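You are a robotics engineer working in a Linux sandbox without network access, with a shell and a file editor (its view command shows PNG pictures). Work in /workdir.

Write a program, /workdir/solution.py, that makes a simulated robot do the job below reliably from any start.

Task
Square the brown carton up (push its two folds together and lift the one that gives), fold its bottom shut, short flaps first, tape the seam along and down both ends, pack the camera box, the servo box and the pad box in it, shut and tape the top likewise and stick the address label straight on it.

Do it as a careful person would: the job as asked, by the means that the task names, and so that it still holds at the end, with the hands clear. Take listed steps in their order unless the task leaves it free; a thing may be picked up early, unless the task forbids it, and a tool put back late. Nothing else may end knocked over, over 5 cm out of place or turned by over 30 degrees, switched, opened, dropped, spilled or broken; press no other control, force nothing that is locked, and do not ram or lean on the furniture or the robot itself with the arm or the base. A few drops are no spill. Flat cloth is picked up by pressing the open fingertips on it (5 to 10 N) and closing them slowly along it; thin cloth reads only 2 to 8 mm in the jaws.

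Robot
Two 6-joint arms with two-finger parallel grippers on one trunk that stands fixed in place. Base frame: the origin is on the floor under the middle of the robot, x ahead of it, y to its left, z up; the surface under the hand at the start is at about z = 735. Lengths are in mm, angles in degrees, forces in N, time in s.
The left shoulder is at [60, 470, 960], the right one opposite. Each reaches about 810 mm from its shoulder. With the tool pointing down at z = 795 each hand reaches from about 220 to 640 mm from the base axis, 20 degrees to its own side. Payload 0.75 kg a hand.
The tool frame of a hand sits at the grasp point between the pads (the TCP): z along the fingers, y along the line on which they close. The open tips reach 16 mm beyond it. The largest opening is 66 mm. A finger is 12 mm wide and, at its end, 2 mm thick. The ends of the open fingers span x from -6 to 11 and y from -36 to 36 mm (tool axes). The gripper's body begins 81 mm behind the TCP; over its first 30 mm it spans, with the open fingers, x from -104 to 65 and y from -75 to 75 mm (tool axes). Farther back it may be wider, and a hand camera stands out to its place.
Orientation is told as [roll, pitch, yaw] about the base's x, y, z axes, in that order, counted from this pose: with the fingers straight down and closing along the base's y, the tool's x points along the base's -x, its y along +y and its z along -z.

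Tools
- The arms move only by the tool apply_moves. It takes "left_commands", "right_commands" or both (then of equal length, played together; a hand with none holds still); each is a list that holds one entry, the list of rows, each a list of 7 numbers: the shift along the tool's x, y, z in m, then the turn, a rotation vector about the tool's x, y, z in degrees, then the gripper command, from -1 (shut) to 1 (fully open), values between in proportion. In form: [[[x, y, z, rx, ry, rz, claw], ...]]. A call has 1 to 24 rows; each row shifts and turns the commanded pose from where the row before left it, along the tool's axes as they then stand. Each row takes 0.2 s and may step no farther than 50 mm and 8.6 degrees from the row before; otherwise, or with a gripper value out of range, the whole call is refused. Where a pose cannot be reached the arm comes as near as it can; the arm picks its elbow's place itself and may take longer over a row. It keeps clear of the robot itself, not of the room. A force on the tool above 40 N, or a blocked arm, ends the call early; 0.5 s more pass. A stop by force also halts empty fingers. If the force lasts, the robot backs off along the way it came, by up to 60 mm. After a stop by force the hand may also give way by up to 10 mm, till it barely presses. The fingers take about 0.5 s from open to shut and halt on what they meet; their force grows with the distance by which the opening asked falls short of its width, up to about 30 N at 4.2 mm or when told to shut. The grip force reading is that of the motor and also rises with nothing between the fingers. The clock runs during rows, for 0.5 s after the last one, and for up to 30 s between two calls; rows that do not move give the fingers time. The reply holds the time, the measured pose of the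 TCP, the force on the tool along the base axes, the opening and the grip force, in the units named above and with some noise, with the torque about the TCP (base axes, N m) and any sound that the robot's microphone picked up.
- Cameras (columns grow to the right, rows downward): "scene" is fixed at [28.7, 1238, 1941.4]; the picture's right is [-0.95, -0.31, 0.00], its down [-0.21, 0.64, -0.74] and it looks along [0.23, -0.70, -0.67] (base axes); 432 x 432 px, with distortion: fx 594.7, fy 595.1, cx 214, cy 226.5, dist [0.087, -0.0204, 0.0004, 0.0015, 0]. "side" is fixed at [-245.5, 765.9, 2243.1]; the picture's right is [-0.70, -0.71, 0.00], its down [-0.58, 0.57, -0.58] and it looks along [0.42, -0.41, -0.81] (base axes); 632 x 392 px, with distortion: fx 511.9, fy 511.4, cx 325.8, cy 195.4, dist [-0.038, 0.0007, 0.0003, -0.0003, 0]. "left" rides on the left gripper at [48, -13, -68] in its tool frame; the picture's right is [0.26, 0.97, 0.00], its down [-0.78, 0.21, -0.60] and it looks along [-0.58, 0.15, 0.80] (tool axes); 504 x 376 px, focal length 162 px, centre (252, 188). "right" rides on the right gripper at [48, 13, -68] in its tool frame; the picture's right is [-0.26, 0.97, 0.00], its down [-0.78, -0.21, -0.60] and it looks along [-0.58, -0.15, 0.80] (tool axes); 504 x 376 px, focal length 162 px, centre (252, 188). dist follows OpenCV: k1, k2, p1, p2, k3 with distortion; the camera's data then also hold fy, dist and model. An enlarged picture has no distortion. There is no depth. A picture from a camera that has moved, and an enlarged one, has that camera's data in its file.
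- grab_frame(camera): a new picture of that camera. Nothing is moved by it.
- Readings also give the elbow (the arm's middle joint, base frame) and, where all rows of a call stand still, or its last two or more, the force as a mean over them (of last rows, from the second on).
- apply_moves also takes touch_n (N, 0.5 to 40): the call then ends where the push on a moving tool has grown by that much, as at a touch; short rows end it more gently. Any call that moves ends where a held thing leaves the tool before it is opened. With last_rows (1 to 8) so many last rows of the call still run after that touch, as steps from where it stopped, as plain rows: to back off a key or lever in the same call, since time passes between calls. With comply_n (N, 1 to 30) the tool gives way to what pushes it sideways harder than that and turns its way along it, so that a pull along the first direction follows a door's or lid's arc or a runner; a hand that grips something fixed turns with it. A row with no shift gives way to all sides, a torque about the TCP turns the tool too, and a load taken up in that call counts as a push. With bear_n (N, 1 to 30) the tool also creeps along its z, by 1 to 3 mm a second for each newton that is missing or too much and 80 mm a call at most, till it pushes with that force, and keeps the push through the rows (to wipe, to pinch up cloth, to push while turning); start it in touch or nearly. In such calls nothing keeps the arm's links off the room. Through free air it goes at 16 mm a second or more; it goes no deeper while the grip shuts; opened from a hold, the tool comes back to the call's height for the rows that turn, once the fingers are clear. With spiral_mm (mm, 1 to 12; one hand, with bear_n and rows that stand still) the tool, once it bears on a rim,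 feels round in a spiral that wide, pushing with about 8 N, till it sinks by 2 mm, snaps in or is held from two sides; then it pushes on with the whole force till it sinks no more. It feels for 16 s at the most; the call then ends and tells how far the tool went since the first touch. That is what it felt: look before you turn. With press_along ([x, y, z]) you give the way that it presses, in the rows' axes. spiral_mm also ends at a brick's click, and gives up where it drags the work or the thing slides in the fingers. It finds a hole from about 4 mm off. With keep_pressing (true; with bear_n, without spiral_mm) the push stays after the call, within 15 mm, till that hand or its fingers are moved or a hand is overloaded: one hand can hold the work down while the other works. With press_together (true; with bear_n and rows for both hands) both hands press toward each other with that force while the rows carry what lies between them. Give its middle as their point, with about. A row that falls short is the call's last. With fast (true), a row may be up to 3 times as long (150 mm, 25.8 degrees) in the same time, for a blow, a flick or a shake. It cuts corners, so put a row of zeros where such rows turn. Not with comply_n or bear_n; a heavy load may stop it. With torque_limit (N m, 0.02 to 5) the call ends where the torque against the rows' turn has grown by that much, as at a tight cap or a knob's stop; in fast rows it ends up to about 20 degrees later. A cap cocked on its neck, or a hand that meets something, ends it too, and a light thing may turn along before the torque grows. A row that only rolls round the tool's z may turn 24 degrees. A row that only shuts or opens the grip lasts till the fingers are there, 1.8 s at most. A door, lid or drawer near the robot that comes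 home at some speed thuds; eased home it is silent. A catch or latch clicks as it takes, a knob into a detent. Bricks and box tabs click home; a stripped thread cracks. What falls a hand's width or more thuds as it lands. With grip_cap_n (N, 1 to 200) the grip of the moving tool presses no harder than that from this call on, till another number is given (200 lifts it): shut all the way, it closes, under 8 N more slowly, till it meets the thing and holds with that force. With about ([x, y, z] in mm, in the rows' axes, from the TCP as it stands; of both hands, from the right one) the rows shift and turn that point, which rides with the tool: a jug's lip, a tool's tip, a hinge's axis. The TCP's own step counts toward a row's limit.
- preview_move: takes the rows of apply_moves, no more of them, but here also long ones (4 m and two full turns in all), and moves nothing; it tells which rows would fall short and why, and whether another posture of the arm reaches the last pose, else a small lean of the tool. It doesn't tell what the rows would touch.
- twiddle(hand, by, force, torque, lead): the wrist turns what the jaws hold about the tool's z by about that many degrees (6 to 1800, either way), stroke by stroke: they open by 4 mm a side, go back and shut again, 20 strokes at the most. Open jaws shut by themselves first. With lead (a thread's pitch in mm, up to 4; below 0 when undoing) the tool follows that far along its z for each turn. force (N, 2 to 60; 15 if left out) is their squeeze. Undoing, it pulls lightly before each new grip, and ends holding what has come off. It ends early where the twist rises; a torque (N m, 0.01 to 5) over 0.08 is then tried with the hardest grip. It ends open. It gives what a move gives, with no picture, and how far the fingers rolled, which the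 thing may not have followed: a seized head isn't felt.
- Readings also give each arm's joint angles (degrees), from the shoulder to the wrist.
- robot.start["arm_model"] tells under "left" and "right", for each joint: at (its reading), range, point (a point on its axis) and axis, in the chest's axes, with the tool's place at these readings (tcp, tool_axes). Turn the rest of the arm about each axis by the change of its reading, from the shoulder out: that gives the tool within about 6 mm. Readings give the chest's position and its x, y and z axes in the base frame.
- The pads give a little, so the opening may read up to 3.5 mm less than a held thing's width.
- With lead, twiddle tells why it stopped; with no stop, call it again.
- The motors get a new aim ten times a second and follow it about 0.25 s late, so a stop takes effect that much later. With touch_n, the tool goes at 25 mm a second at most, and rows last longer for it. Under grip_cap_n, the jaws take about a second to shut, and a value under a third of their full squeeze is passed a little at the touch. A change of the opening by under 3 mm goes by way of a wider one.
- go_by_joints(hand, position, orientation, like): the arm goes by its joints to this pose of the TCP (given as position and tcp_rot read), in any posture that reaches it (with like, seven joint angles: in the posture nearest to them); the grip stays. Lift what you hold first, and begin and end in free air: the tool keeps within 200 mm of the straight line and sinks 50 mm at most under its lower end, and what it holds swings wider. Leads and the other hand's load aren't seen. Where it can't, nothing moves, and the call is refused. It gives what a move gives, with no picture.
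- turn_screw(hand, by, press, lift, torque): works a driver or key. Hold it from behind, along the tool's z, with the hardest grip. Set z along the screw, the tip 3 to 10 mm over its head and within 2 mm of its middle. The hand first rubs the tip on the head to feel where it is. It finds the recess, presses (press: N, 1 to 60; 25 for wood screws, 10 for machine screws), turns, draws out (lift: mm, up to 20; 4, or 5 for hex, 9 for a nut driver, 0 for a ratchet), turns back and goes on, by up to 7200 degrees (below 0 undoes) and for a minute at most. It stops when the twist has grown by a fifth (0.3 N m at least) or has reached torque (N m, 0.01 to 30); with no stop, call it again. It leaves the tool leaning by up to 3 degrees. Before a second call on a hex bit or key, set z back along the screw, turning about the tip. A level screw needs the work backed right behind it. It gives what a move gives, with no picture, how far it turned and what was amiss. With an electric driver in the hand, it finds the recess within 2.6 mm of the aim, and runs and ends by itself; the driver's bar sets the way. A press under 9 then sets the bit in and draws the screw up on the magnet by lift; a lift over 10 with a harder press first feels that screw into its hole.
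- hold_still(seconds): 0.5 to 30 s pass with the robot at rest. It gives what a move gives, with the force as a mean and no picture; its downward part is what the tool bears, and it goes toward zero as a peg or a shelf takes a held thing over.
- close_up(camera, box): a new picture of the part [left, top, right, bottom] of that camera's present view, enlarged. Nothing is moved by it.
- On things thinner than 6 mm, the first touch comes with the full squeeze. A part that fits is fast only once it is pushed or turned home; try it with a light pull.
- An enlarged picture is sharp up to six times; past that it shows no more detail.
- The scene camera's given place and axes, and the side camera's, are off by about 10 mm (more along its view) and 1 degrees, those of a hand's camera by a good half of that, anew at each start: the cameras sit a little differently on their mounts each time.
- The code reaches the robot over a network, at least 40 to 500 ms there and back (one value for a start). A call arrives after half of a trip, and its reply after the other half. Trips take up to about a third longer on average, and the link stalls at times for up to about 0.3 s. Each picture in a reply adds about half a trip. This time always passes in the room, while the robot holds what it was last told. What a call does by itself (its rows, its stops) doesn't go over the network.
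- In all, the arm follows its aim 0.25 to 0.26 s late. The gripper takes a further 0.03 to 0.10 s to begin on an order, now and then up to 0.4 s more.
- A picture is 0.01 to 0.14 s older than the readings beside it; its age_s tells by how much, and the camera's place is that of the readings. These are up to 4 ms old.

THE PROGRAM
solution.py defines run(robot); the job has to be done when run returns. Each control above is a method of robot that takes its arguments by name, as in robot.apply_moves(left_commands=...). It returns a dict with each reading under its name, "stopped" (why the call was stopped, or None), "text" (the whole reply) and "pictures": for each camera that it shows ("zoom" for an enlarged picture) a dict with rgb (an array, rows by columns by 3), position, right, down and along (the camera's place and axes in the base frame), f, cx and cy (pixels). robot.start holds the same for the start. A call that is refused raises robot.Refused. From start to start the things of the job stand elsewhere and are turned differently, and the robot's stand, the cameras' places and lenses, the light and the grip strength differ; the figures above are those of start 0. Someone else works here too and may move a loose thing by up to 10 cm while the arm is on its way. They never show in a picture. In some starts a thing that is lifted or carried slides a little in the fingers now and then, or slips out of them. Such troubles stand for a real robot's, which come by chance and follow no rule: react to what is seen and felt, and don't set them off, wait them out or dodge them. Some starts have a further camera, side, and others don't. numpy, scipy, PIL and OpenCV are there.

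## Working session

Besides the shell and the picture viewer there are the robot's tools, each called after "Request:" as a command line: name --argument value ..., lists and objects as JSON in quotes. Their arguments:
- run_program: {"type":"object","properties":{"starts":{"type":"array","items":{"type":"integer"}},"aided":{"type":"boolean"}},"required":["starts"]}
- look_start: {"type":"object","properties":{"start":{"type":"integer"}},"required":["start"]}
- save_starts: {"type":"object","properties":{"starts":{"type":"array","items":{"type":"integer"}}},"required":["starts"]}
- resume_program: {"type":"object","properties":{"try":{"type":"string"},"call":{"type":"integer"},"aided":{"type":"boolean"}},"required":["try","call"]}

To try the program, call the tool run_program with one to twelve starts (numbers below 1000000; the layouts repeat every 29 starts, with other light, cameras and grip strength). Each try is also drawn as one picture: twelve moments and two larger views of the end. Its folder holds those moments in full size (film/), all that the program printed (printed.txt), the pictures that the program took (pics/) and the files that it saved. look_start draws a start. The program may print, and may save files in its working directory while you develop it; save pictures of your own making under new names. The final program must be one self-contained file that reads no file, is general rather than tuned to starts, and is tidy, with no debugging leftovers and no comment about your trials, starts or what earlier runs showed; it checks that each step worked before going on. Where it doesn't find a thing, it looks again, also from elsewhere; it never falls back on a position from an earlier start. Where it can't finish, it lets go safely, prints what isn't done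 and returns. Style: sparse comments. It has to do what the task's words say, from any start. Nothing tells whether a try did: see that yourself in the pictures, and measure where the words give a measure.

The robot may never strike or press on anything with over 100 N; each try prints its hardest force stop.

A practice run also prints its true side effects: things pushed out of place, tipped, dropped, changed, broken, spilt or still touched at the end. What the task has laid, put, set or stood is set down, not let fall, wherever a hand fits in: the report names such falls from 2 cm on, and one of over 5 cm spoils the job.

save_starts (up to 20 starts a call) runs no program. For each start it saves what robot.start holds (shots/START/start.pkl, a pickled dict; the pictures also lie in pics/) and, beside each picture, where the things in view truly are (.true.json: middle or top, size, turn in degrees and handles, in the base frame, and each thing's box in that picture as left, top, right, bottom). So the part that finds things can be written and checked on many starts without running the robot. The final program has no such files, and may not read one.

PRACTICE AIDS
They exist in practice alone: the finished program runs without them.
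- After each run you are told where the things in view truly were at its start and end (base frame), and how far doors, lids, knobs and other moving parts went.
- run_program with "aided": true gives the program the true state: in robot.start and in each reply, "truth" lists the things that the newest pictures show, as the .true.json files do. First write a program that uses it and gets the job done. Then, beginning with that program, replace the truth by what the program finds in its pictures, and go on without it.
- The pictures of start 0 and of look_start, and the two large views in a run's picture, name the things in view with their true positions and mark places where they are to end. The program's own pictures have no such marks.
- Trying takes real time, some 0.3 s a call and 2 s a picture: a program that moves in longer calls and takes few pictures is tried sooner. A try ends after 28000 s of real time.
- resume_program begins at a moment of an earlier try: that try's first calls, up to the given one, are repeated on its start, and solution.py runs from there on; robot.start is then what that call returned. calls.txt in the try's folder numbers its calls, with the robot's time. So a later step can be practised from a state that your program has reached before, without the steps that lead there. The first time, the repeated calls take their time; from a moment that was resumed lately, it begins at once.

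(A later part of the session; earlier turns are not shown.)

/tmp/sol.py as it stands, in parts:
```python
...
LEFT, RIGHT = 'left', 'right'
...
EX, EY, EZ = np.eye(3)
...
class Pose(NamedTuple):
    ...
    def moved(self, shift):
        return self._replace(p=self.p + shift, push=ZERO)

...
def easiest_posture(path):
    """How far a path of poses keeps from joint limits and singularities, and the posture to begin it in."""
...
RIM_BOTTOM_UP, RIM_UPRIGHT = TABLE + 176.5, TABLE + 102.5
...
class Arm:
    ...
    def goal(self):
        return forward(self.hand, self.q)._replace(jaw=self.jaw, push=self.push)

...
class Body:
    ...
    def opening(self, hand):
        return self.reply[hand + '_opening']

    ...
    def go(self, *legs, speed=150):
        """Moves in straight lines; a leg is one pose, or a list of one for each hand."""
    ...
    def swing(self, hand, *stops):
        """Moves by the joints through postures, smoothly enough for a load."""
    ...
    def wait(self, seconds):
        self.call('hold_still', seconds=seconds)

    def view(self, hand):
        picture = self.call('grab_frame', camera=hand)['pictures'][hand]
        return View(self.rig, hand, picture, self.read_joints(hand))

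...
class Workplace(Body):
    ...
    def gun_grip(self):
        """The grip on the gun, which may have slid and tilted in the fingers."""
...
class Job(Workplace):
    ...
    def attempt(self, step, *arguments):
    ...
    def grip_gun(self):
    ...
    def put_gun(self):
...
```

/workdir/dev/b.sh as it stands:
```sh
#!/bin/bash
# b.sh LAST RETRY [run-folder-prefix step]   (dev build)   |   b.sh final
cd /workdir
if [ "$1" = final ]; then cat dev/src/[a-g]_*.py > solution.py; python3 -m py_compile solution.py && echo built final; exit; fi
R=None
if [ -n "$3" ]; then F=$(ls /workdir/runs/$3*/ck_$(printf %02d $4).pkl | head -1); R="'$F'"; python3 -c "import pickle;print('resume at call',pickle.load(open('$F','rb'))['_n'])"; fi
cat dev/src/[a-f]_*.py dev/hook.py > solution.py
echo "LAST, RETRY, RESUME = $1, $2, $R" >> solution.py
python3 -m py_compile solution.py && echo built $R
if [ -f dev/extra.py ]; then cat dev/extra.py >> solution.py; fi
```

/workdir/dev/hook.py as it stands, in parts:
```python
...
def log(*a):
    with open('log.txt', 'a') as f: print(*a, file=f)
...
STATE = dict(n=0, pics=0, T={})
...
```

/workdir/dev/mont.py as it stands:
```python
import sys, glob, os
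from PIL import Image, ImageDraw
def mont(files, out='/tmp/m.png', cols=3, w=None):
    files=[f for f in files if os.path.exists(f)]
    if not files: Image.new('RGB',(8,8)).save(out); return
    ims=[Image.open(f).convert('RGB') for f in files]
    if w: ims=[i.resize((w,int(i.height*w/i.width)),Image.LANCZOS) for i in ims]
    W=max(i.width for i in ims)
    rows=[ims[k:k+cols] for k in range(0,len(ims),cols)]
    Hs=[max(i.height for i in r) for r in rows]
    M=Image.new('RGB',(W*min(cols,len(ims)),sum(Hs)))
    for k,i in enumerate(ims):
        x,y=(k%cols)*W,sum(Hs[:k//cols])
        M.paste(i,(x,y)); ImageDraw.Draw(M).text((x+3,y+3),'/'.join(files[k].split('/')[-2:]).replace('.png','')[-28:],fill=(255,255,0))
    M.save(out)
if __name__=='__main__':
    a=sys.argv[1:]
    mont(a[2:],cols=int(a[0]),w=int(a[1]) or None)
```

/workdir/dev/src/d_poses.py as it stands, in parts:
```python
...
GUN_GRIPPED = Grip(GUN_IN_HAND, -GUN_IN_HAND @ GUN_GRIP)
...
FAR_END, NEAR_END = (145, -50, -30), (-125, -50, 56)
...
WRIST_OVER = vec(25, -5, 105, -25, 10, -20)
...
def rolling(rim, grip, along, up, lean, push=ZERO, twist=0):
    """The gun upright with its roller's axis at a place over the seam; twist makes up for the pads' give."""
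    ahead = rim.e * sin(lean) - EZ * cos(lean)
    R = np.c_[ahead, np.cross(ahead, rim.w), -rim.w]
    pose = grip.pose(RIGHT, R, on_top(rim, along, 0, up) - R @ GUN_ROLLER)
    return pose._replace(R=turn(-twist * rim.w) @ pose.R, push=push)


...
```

View /tmp/m.png

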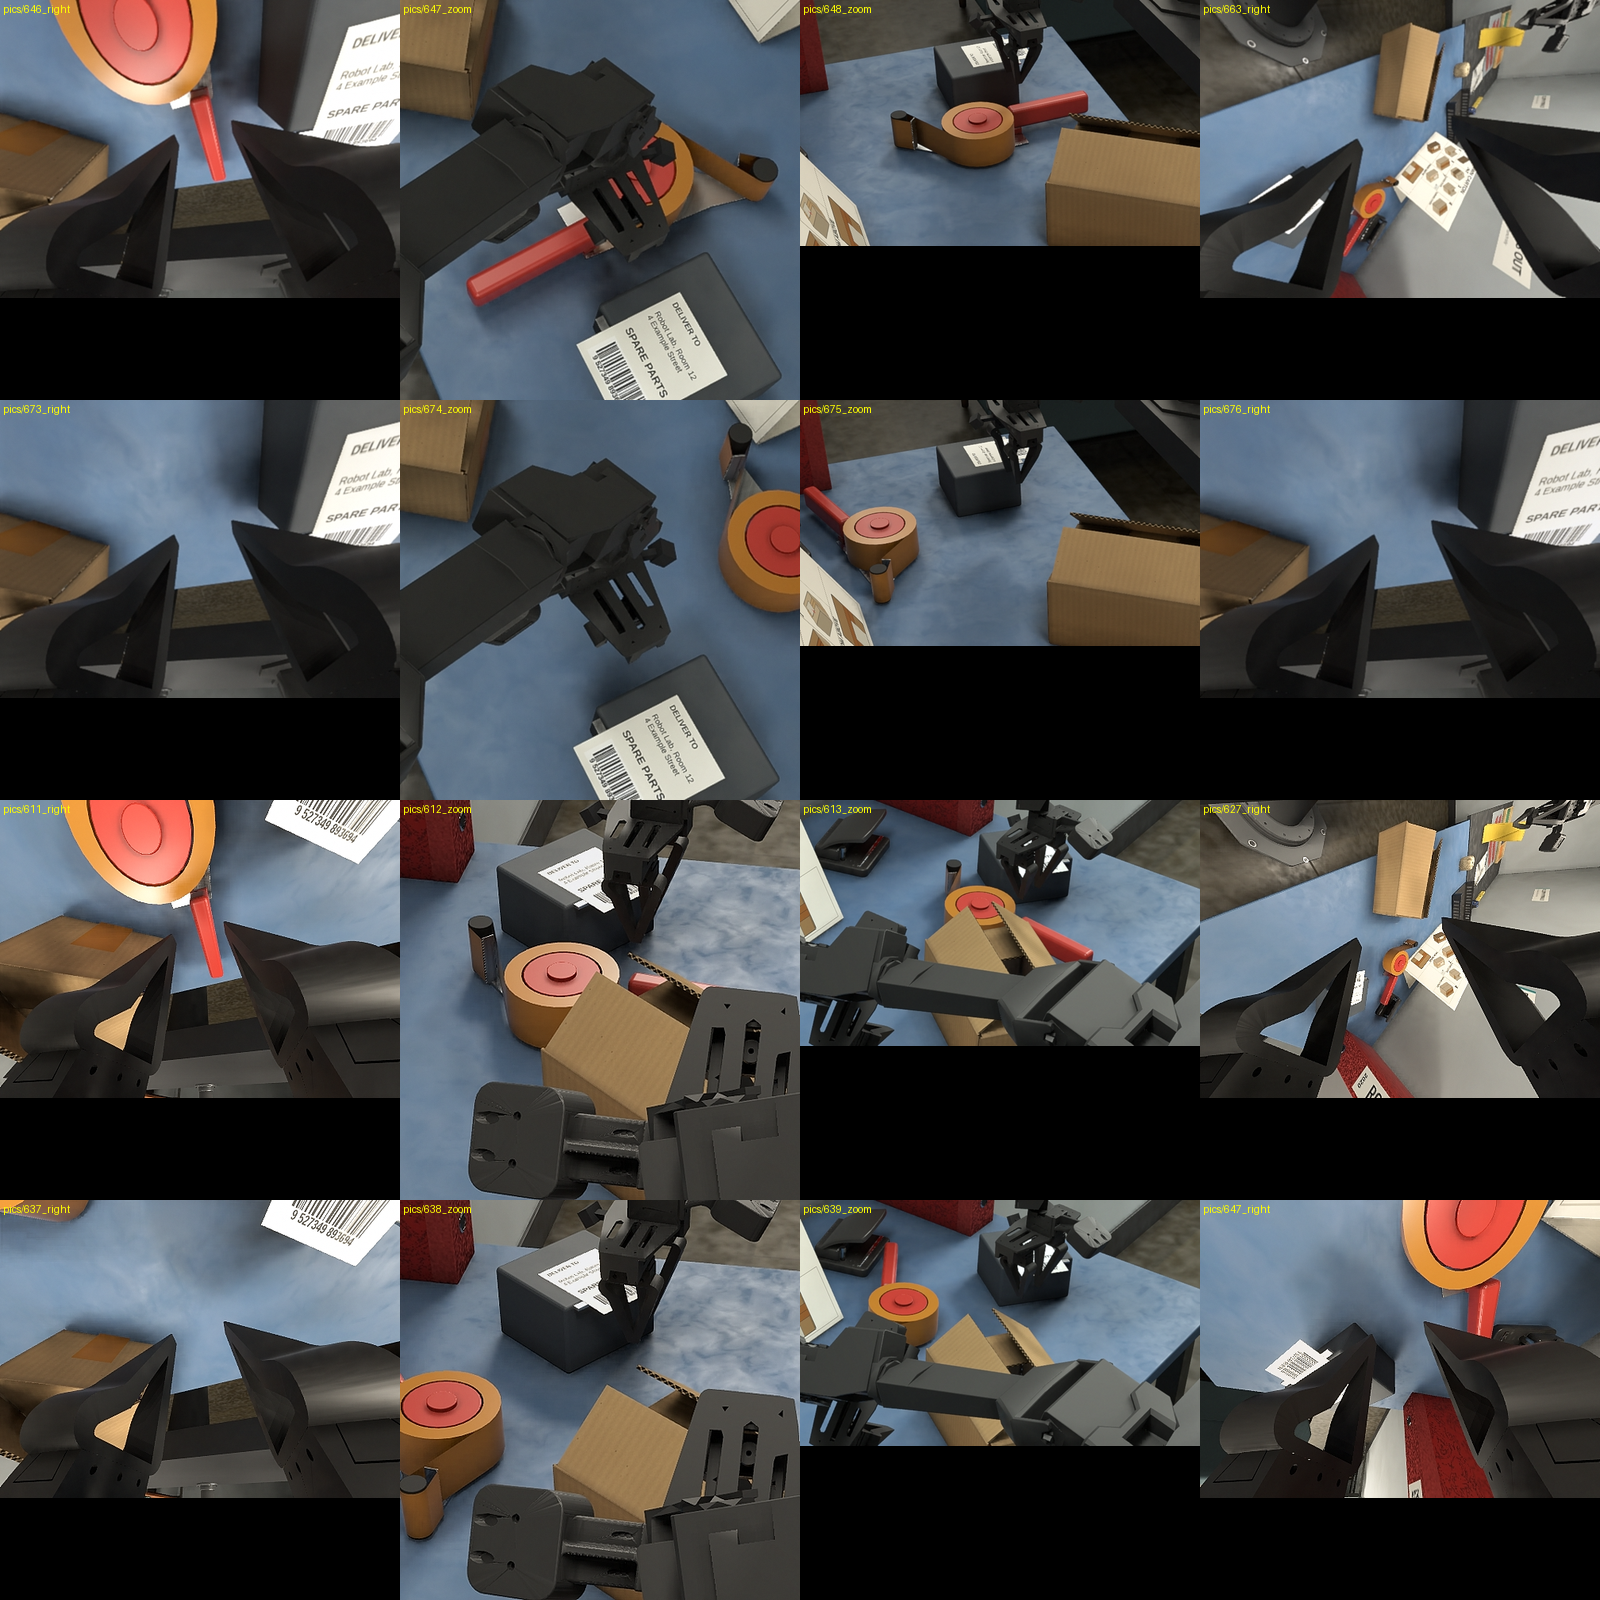

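```bash
cd /workdir; awk '$1>=285 && $1<=312 {printf "%s:%s:%s ", $1,$2,substr($4,1,2)}' runs/109_start19/calls.txt; echo; sed -n '/^class Grip/,/^def box_grips/p' dev/src/d_poses.py; cat > dev/extra.py <<'E'
def run(robot):
    log(robot.start['text'])
    for cam in 'right', 'scene', 'side':
        r = robot.grab_frame(camera=cam)
    log([ (t['name'], t['centre'], t['yaw'], t['tilt']) for t in r.get('truth', []) if 'gun' in t['name']])
E
dev/b.sh 18 1
```

```text
285:371.7:ap 286:377.3:ho 287:379.1:ap 288:380.6:go 289:382.4:ap 290:384.0:go 291:385.6:go 292:387.4:ap 293:387.5:gr 294:387.6:gr 295:387.8:cl 296:387.9:cl 297:388.4:gr 298:388.5:gr 299:388.6:cl 300:388.7:cl 301:390.8:ap 302:392.5:go 303:394.2:go 304:394.3:gr 305:394.4:cl 306:394.5:cl 307:396.0:ap 308:397.2:ap 309:398.8:ap 310:400.8:ap 311:406.3:ap 312:408.3:ap 
class Grip(NamedTuple):
    """A held thing's axes and origin in the tool's frame."""
    R: np.ndarray
    p: np.ndarray

    def pose(self, hand, R, origin, jaw=None):
        """The hand's pose that gives the thing these axes and this origin."""
        tool = R @ self.R.T
        return Pose(hand, origin - tool @ self.p, tool, jaw)

    def slid(self, x, z, pitch, twist=0):
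        R = turn(vec(0, pitch, twist))
        return Grip(R @ self.R, R @ self.p + vec(x, 0, z))


GUN_GRIPPED = Grip(GUN_IN_HAND, -GUN_IN_HAND @ GUN_GRIP)
GUN_WEIGHT = 4.2
# The roller's stations: along the carton, above its top, and the gun's lean.
FAR_END, NEAR_END = (145, -50, -30), (-125, -50, 56)
CUTTING = ((-145, -50, 48), (-160, -50, 38), (-175, -50, 30), (-190, -50, 24),
           (-205, -50, 20), (-220, -35, 15), (-230, -10, 10))
WRIST_OVER = vec(25, -5, 105, -25, 10, -20)


def sag(grip):
    """How far the gun's nose has tilted down in the fingers."""
    return heading(grip.R[::2, 0])


def laying_down(rest, grip, share, up=0):
    """The upright hand, with the gun's nose on the table and a share of its sag about the fingertips still left."""
    back = turn(sag(grip) * EY)
    true = Grip(back @ grip.R, back @ (grip.p - TIP) + TIP)
    nose, down = true.p + true.R @ GUN_NOSE - TIP, true.pose(RIGHT, rest.R, rest.at(up=up))
    return down.moved(down.R @ (nose - turn(-share * max(sag(grip), 0) * EY) @ nose))


def rolling(rim, grip, along, up, lean, push=ZERO, twist=0):
    """The gun upright with its roller's axis at a place over the seam; twist makes up for the pads' give."""
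    ahead = rim.e * sin(lean) - EZ * cos(lean)
    R = np.c_[ahead, np.cross(ahead, rim.w), -rim.w]
    pose = grip.pose(RIGHT, R, on_top(rim, along, 0, up) - R @ GUN_ROLLER)
    return pose._replace(R=turn(-twist * rim.w) @ pose.R, push=push)


def carried_points(pose, grip, parts):
    return edge_points(placed(placed(parts, *grip), pose.R, pose.p))


# A box's inner face along the carton, its middle across it, and the hand's lean away from the nearer wall.
SEATS = {'camera box': (5, 10, 0), 'servo box': (-7.5, -36.5, 10), 'pad box': (-9, 41.5, -10)}
FLOOR = TABLE + 2 * CARD


def box_grips(name):
built None
```

Request:
resume_program --try "109_start19" --call 601 --aided true

```text
start 19: the program ran to its end; ended at 834 s after 3 calls; force stops 0; side effects: none; picture: runs/110_start19/film.png
truly, at the start (base frame, mm): brown carton middle [485.0, 75.0, 737.0], turned -90.0 degrees; camera box middle [444.0, 256.0, 752.0], turned -41.0 degrees; brown carton inside top [440.0, 75.0, 813.0], turned -90.0 degrees; servo box middle [398.0, 371.0, 755.0], turned 128.0 degrees; pad box middle [620.0, 265.0, 751.0], turned 98.0 degrees; address label middle [453.0, -435.0, 810.0], turned -90.0 degrees; brown carton left bottom flap middle [400.0, 110.0, 743.0], turned to 0.0 degrees (shut 90.0, open 0.0); brown carton left wall middle [485.0, 110.0, 743.0], turned to 2.0 degrees (shut 90.0, open 0.0); ball of twine middle [485.0, 520.0, 770.0], turned -90.0 degrees; brown carton back bottom flap middle [396.0, -75.0, 746.0], turned to 0.0 degrees (shut 90.0, open 0.0); brown carton right bottom flap middle [400.0, -110.0, 739.0], turned to -0.0 degrees (shut 90.0, open 0.0); brown carton front bottom flap middle [396.0, 75.0, 737.0],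 turned to 0.0 degrees (shut 90.0, open 0.0); brown carton left top flap middle [570.0, 110.0, 743.0], turned to 0.0 degrees (shut 90.0, open 0.0); brown carton back wall middle [485.0, -75.0, 746.0], turned to 178.0 degrees (shut 90.0, open 0.0); brown carton front top flap middle [574.0, 75.0, 737.0], turned to 0.0 degrees (shut 90.0, open 0.0); brown carton right wall middle [485.0, -110.0, 739.0], turned to 2.0 degrees (shut 90.0, open 0.0)
truly, at the end (base frame, mm): brown carton middle [335.0, -68.0, 787.0], turned 142.0 degrees; camera box middle [417.0, -21.0, 759.0], turned -130.0 degrees; brown carton inside top [382.0, -7.0, 743.0], turned 142.0 degrees; servo box middle [334.0, -16.0, 762.0], turned 51.0 degrees; pad box middle [384.0, 43.0, 757.0], turned -128.0 degrees; address label middle [453.0, -435.0, 810.0], turned -90.0 degrees; brown carton left top flap middle [439.0, -52.0, 836.0], turned to 87.4 degrees (shut 90.0, open 0.0); brown carton back top flap middle [409.0, 31.0, 862.0], turned to 51.8 degrees (shut 90.0, open 0.0); brown carton front top flap middle [352.0, -45.0, 863.0], turned to 49.4 degrees (shut 90.0, open 0.0); brown carton left wall middle [469.0, -75.0, 787.0], turned to 89.3 degrees (shut 90.0, open 0.0); red tape gun middle [619.0, -301.0, 784.0], turned 123.0 degrees; brown carton right top flap middle [323.0, 39.0, 836.0], turned to 87.6 degrees (shut 90.0, open 0.0); brown carton right wall middle [292.0, 62.0, 787.0], turned to 89.3 degrees (shut 90.0, open 0.0); ball of twine middle [485.0, 520.0, 770.0], turned -90.0 degrees; brown carton back wall middle [427.0, 55.0, 787.0], turned to 90.7 degrees (shut 90.0, open 0.0); brown carton left bottom flap middle [439.0, -52.0, 740.0], turned to 89.7 degrees (shut 90.0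, open 0.0)
truly, parts that move: brown carton left bottom flap turns from 90 (shut) to 0 (open) degrees: 0 at the start, 0 to 142.5 on the way, 89.7 at the end; brown carton left wall turns from 90 (shut) to 0 (open) degrees: 2 at the start, 2 to 133.7 on the way, 89.3 at the end; brown carton back bottom flap turns from 90 (shut) to 0 (open) degrees: 0 at the start, -1 to 90.3 on the way, 90 at the end; brown carton right bottom flap turns from 90 (shut) to 0 (open) degrees: -0 at the start, -0 to 142.9 on the way, 89.7 at the end; brown carton front bottom flap turns from 90 (shut) to 0 (open) degrees: 0 at the start, 0 to 90.3 on the way, 90 at the end; brown carton left top flap turns from 90 (shut) to 0 (open) degrees: 0 at the start, 0 to 138.9 on the way, 87.4 at the end; brown carton back wall turns from 90 (shut) to 0 (open) degrees: 178 at the start, 46.3 to 178 on the way, 90.7 at the end; brown carton front top flap turns from 90 (shut) to 0 (open) degrees: 0 at the start, -88.4 to 87.5 on the way, 49.4 at the end
```

```bash
cd /workdir; cat runs/110_start19/log.txt; ls runs/110_start19/pics | tail; python3 dev/mont.py 3 520 $(ls -t runs/110_start19/pics/*.png | head -3)
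```

```text
time_s: 833.7
left_position: [324.6, 321.9, 1034.6]
left_tcp_rot: [-47.7, -1.2, 1.8]
left_force: [-0.1, -0.9, -0.1]
left_moment: [0.03, 0.02, 0.0]
left_opening: 65.9
left_gripper_force: 0.1
left_joint angles: [0.1, -16.3, 0.0, 124.9, 49.8, 75.5, -13.8]
left_elbow: [30.9, 467.6, 1264.0]
right_position: [557.9, -137.0, 1093.4]
right_tcp_rot: [103.1, -86.6, -52.4]
right_force: [0.0, 0.3, -0.5]
right_moment: [0.04, -0.03, 0.04]
right_opening: 0.0
right_gripper_force: 19.9
right_joint angles: [25.6, 17.2, 0.0, 100.1, -44.8, -37.0, 42.0]
right_elbow: [191.2, -405.5, 1228.8]
right joints allow a turn about the tool's z of: [130.0, -210.0]
chest position: [-0.0, -0.1, 960.0]
chest axes: [[1.0, 0.0, 0.0], [0.0, 1.0, 0.0], [0.0, 0.0, 1.0]]
heard: thud
stopped in row 7 (right hand): the held thing left the tool; the commanded pose is now the measured one
[('red tape gun', [619.0, -301.0, 784.0], 123.0, 90)]
657_right.json
657_right.png
658_scene.json
658_scene.png
659_side.json
659_side.png
```

View /tmp/m.png

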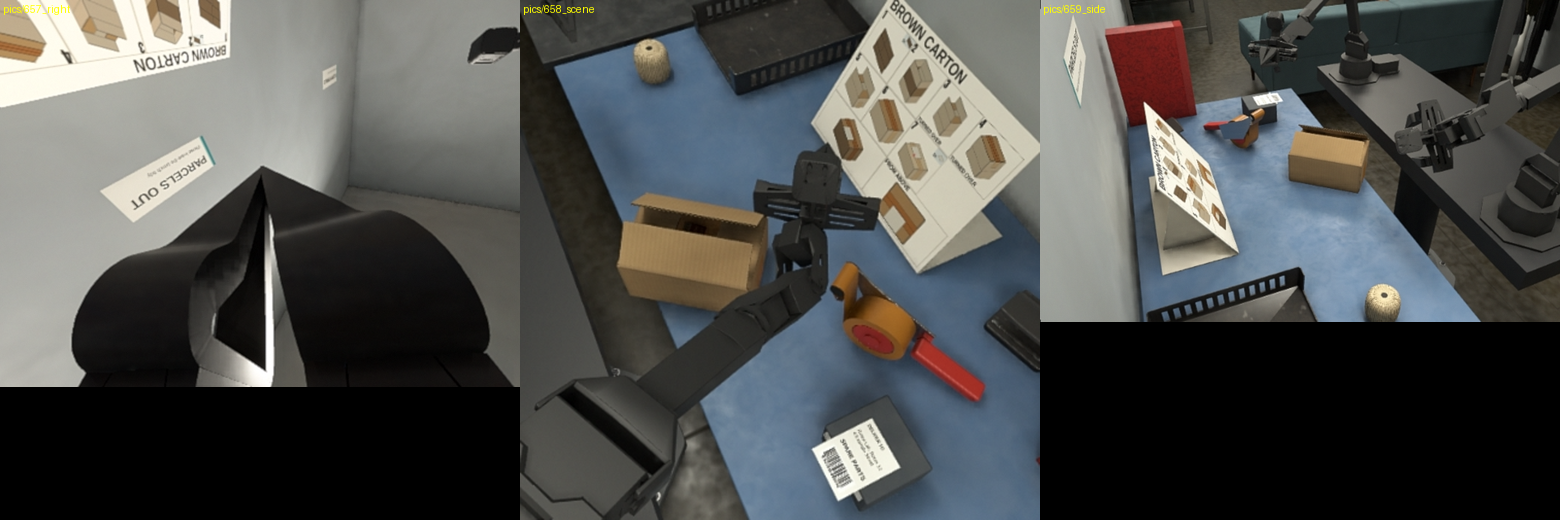

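```bash
cd /workdir; cat > dev/extra.py <<'E'
def run(robot):
    job = Job(robot); job.attempt(job.survey); job.attempt(job.nudge_gun); log('===== 17 gun test')
    job.carton = job.station._replace(z=RIM_UPRIGHT)
    stations = (170, 70, 0), FAR_END, (125, 12, 0), (0, 12, 12), (-125, 12, 58), NEAR_END
    _, ready = easiest_posture([rolling(job.carton, GUN_GRIPPED, *at) for at in stations])
    def gun(tag):
        job.view(RIGHT); t = STATE['T'].get('red tape gun')
        log('   >>', tag, 'open %.1f force %.1f' % (job.opening(RIGHT), job.reply['right_gripper_force']), t and (t['centre'], t['yaw'], t['tilt'], STATE['n'] - t['n']))
    try:
        for k in range(5):
            job.grip_gun(); gun('gripped')
            job.go(job.arms[RIGHT].goal.moved(180 * EZ)); gun('lifted')
            job.swing(RIGHT, WRIST_OVER, ready); gun('ready')
            job.gun_grip()
            job.put_gun()
    except Trouble as e:
        log('TROUBLE', e); job.wait(2); robot.grab_frame(camera='scene'); gun('lost')
E
dev/b.sh 18 1
```

```text
built None
```

Request:
run_program --starts '[19,23,36]' --aided true

```text
start 19: the program ran to its end; ended at 271 s after 204 calls; force stops 0; side effects: none; picture: runs/111_start19/film.png
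truly, at the start (base frame, mm): brown carton middle [485.0, 75.0, 737.0], turned -90.0 degrees; camera box middle [444.0, 256.0, 752.0], turned -41.0 degrees; brown carton inside top [440.0, 75.0, 813.0], turned -90.0 degrees; servo box middle [398.0, 371.0, 755.0], turned 128.0 degrees; pad box middle [620.0, 265.0, 751.0], turned 98.0 degrees; address label middle [453.0, -435.0, 810.0], turned -90.0 degrees; brown carton left bottom flap middle [400.0, 110.0, 743.0], turned to 0.0 degrees (shut 90.0, open 0.0); brown carton left wall middle [485.0, 110.0, 743.0], turned to 2.0 degrees (shut 90.0, open 0.0); ball of twine middle [485.0, 520.0, 770.0], turned -90.0 degrees; brown carton back bottom flap middle [396.0, -75.0, 746.0], turned to 0.0 degrees (shut 90.0, open 0.0); brown carton right bottom flap middle [400.0, -110.0, 739.0], turned to -0.0 degrees (shut 90.0, open 0.0); brown carton front bottom flap middle [396.0, 75.0, 737.0], turned to 0.0 degrees (shut 90.0, open 0.0); brown carton left top flap middle [570.0, 110.0, 743.0], turned to 0.0 degrees (shut 90.0, open 0.0); brown carton back wall middle [485.0, -75.0, 746.0], turned to 178.0 degrees (shut 90.0, open 0.0); brown carton front top flap middle [574.0, 75.0, 737.0], turned to 0.0 degrees (shut 90.0, open 0.0); brown carton right wall middle [485.0, -110.0, 739.0], turned to 2.0 degrees (shut 90.0, open 0.0)
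truly, at the end (base frame, mm): brown carton middle [485.0, 75.0, 737.0], turned -90.0 degrees; camera box middle [444.0, 256.0, 752.0], turned -41.0 degrees; brown carton inside top [440.0, 75.0, 813.0], turned -90.0 degrees; servo box middle [398.0, 371.0, 755.0], turned 128.0 degrees; pad box middle [620.0, 265.0, 751.0], turned 98.0 degrees; address label middle [453.0, -435.0, 810.0], turned -90.0 degrees; red tape gun middle [494.0, -285.0, 764.0], turned 3.0 degrees; label feeder middle [486.0, -435.0, 772.0], turned -90.0 degrees; brown carton right wall middle [485.0, -110.0, 739.0], turned to 2.0 degrees (shut 90.0, open 0.0); brown carton right bottom flap middle [400.0, -110.0, 739.0], turned to -0.0 degrees (shut 90.0, open 0.0); brown carton right top flap middle [570.0, -110.0, 739.0], turned to -0.0 degrees (shut 90.0, open 0.0); brown carton back wall middle [485.0, -75.0, 746.0], turned to 178.0 degrees (shut 90.0, open 0.0); brown carton back bottom flap middle [396.0, -75.0, 746.0], turned to 0.0 degrees (shut 90.0, open 0.0); brown carton back top flap middle [574.0, -75.0, 746.0], turned to 0.0 degrees (shut 90.0, open 0.0); ball of twine middle [485.0, 520.0, 770.0], turned -90.0 degrees; brown carton left bottom flap middle [400.0, 110.0, 743.0], turned to 0.0 degrees (shut 90.0, open 0.0)
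truly, parts that move: brown carton left bottom flap turns from 90 (shut) to 0 (open) degrees: 0 at the start, 0 to 0 on the way, 0 at the end; brown carton left wall turns from 90 (shut) to 0 (open) degrees: 2 at the start, 2 to 2 on the way, 2 at the end; brown carton back bottom flap turns from 90 (shut) to 0 (open) degrees: 0 at the start, 0 to 0 on the way, 0 at the end; brown carton right bottom flap turns from 90 (shut) to 0 (open) degrees: -0 at the start, -0 to -0 on the way, -0 at the end; brown carton front bottom flap turns from 90 (shut) to 0 (open) degrees: 0 at the start, 0 to 0 on the way, 0 at the end; brown carton left top flap turns from 90 (shut) to 0 (open) degrees: 0 at the start, 0 to 0 on the way, 0 at the end; brown carton back wall turns from 90 (shut) to 0 (open) degrees: 178 at the start, 178 to 178 on the way, 178 at the end; brown carton front top flap turns from 90 (shut) to 0 (open) degrees: 0 at the start, 0 to 0 on the way, 0 at the end

start 23: the program ran to its end; ended at 287 s after 218 calls; force stops 0; side effects: none; picture: runs/111_start23/film.png
truly, at the start (base frame, mm): brown carton middle [397.0, 222.0, 737.0], turned -80.0 degrees; camera box middle [572.0, 284.0, 752.0], turned -74.0 degrees; brown carton inside top [353.0, 214.0, 813.0], turned -80.0 degrees; servo box middle [384.0, 491.0, 755.0], turned 76.0 degrees; pad box middle [681.0, 379.0, 751.0], turned 173.0 degrees; address label middle [539.0, -349.0, 810.0], turned -127.0 degrees; brown carton back bottom flap middle [334.0, 59.0, 746.0], turned to 0.0 degrees (shut 90.0, open 0.0); brown carton back wall middle [422.0, 74.0, 746.0], turned to 178.0 degrees (shut 90.0, open 0.0); brown carton front bottom flap middle [309.0, 207.0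, 737.0], turned to 0.0 degrees (shut 90.0, open 0.0); brown carton left bottom flap middle [307.0, 242.0, 743.0], turned to 0.0 degrees (shut 90.0, open 0.0); brown carton back top flap middle [510.0, 89.0, 746.0], turned to 0.0 degrees (shut 90.0, open 0.0); brown carton left wall middle [391.0, 257.0, 743.0], turned to 2.0 degrees (shut 90.0, open 0.0); red tape gun middle [493.0, -156.0, 764.0], turned -6.0 degrees; brown carton front top flap middle [484.0, 237.0, 737.0], turned to 0.0 degrees (shut 90.0, open 0.0); brown carton left top flap middle [475.0, 271.0, 743.0], turned to 0.0 degrees (shut 90.0, open 0.0); ball of twine middle [485.0, 620.0, 770.0], turned -90.0 degrees
truly, at the end (base frame, mm): brown carton middle [397.0, 222.0, 737.0], turned -80.0 degrees; camera box middle [572.0, 284.0, 752.0], turned -74.0 degrees; brown carton inside top [353.0, 214.0, 813.0], turned -80.0 degrees; servo box middle [384.0, 491.0, 755.0], turned 76.0 degrees; pad box middle [681.0, 379.0, 751.0], turned 173.0 degrees; address label middle [539.0, -349.0, 810.0], turned -127.0 degrees; red tape gun middle [508.0, -215.0, 764.0], turned -6.0 degrees; label feeder middle [565.0, -369.0, 772.0], turned -127.0 degrees; brown carton left wall middle [391.0, 257.0, 743.0], turned to 2.0 degrees (shut 90.0, open 0.0); brown carton left bottom flap middle [307.0, 242.0, 743.0], turned to 0.0 degrees (shut 90.0, open 0.0); brown carton right wall middle [428.0, 39.0, 739.0], turned to 2.0 degrees (shut 90.0, open 0.0); brown carton left top flap middle [475.0, 271.0, 743.0], turned to 0.0 degrees (shut 90.0, open 0.0); brown carton front bottom flap middle [309.0, 207.0, 737.0], turned to 0.0 degrees (shut 90.0, open 0.0); brown carton right top flap middle [512.0, 54.0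, 739.0], turned to -0.0 degrees (shut 90.0, open 0.0); brown carton front top flap middle [484.0, 237.0, 737.0], turned to 0.0 degrees (shut 90.0, open 0.0); brown carton back wall middle [422.0, 74.0, 746.0], turned to 178.0 degrees (shut 90.0, open 0.0)
truly, parts that move: brown carton back bottom flap turns from 90 (shut) to 0 (open) degrees: 0 at the start, 0 to 0 on the way, 0 at the end; brown carton back wall turns from 90 (shut) to 0 (open) degrees: 178 at the start, 178 to 178 on the way, 178 at the end; brown carton front bottom flap turns from 90 (shut) to 0 (open) degrees: 0 at the start, 0 to 0 on the way, 0 at the end; brown carton left bottom flap turns from 90 (shut) to 0 (open) degrees: 0 at the start, 0 to 0 on the way, 0 at the end; brown carton back top flap turns from 90 (shut) to 0 (open) degrees: 0 at the start, 0 to 0 on the way, 0 at the end; brown carton left wall turns from 90 (shut) to 0 (open) degrees: 2 at the start, 2 to 2 on the way, 2 at the end; brown carton front top flap turns from 90 (shut) to 0 (open) degrees: 0 at the start, 0 to 0 on the way, 0 at the end; brown carton left top flap turns from 90 (shut) to 0 (open) degrees: 0 at the start, 0 to 0 on the way, 0 at the end

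start 36: the program ran to its end; ended at 297 s after 202 calls; force stops 0; side effects: none; picture: runs/111_start36/film.png
truly, at the start (base frame, mm): brown carton middle [338.0, 129.0, 737.0], turned -73.0 degrees; camera box middle [538.0, 330.0, 752.0], turned -72.0 degrees; brown carton inside top [295.0, 116.0, 813.0], turned -73.0 degrees; servo box middle [336.0, 359.0, 755.0], turned 40.0 degrees; pad box middle [445.0, 320.0, 751.0], turned -60.0 degrees; address label middle [406.0, -410.0, 810.0], turned -87.0 degrees; brown carton left top flap middle [409.0, 187.0, 743.0], turned to 0.0 degrees (shut 90.0, open 0.0); brown carton back bottom flap middle [296.0, -40.0, 746.0], turned to 0.0 degrees (shut 90.0, open 0.0); brown carton left wall middle [328.0, 162.0, 743.0], turned to 2.0 degrees (shut 90.0, open 0.0); brown carton right bottom flap middle [310.0, -73.0, 739.0], turned to -0.0 degrees (shut 90.0, open 0.0); brown carton back wall middle [381.0, -15.0, 746.0], turned to 178.0 degrees (shut 90.0, open 0.0); brown carton front top flap middle [423.0, 154.0, 737.0], turned to 0.0 degrees (shut 90.0, open 0.0); brown carton right wall middle [391.0, -49.0, 739.0], turned to 2.0 degrees (shut 90.0, open 0.0); brown carton left bottom flap middle [247.0, 138.0, 743.0], turned to 0.0 degrees (shut 90.0, open 0.0); brown carton front bottom flap middle [253.0, 103.0, 737.0], turned to 0.0 degrees (shut 90.0, open 0.0); brown carton back top flap middle [466.0, 11.0, 746.0], turned to 0.0 degrees (shut 90.0, open 0.0)
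truly, at the end (base frame, mm): brown carton middle [338.0, 129.0, 737.0], turned -73.0 degrees; camera box middle [538.0, 330.0, 752.0], turned -72.0 degrees; brown carton inside top [295.0, 116.0, 813.0], turned -73.0 degrees; servo box middle [336.0, 359.0, 755.0], turned 40.0 degrees; pad box middle [445.0, 320.0, 751.0], turned -60.0 degrees; address label middle [406.0, -410.0, 810.0], turned -87.0 degrees; red tape gun middle [504.0, -237.0, 764.0], turned 8.0 degrees; label feeder middle [438.0, -409.0, 772.0], turned -87.0 degrees; brown carton right wall middle [391.0, -49.0, 739.0], turned to 2.0 degrees (shut 90.0, open 0.0); brown carton right top flap middle [473.0, -24.0, 739.0], turned to -0.0 degrees (shut 90.0, open 0.0); brown carton right bottom flap middle [310.0, -73.0, 739.0], turned to -0.0 degrees (shut 90.0, open 0.0); brown carton back wall middle [381.0, -15.0, 746.0], turned to 178.0 degrees (shut 90.0, open 0.0); brown carton back top flap middle [466.0, 11.0, 746.0], turned to 0.0 degrees (shut 90.0, open 0.0); brown carton back bottom flap middle [296.0, -40.0, 746.0], turned to 0.0 degrees (shut 90.0, open 0.0); brown carton left top flap middle [409.0, 187.0, 743.0], turned to 0.0 degrees (shut 90.0, open 0.0); brown carton left wall middle [328.0, 162.0, 743.0], turned to 2.0 degrees (shut 90.0, open 0.0)
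truly, parts that move: brown carton left top flap turns from 90 (shut) to 0 (open) degrees: 0 at the start, 0 to 0 on the way, 0 at the end; brown carton back bottom flap turns from 90 (shut) to 0 (open) degrees: 0 at the start, 0 to 0 on the way, 0 at the end; brown carton left wall turns from 90 (shut) to 0 (open) degrees: 2 at the start, 2 to 2 on the way, 2 at the end; brown carton right bottom flap turns from 90 (shut) to 0 (open) degrees: -0 at the start, -0 to -0 on the way, -0 at the end; brown carton back wall turns from 90 (shut) to 0 (open) degrees: 178 at the start, 178 to 178 on the way, 178 at the end; brown carton front top flap turns from 90 (shut) to 0 (open) degrees: 0 at the start, 0 to 0 on the way, 0 at the end; brown carton right wall turns from 90 (shut) to 0 (open) degrees: 2 at the start, 2 to 2 on the way, 2 at the end; brown carton left bottom flap turns from 90 (shut) to 0 (open) degrees: 0 at the start, 0 to 0 on the way, 0 at the end
```

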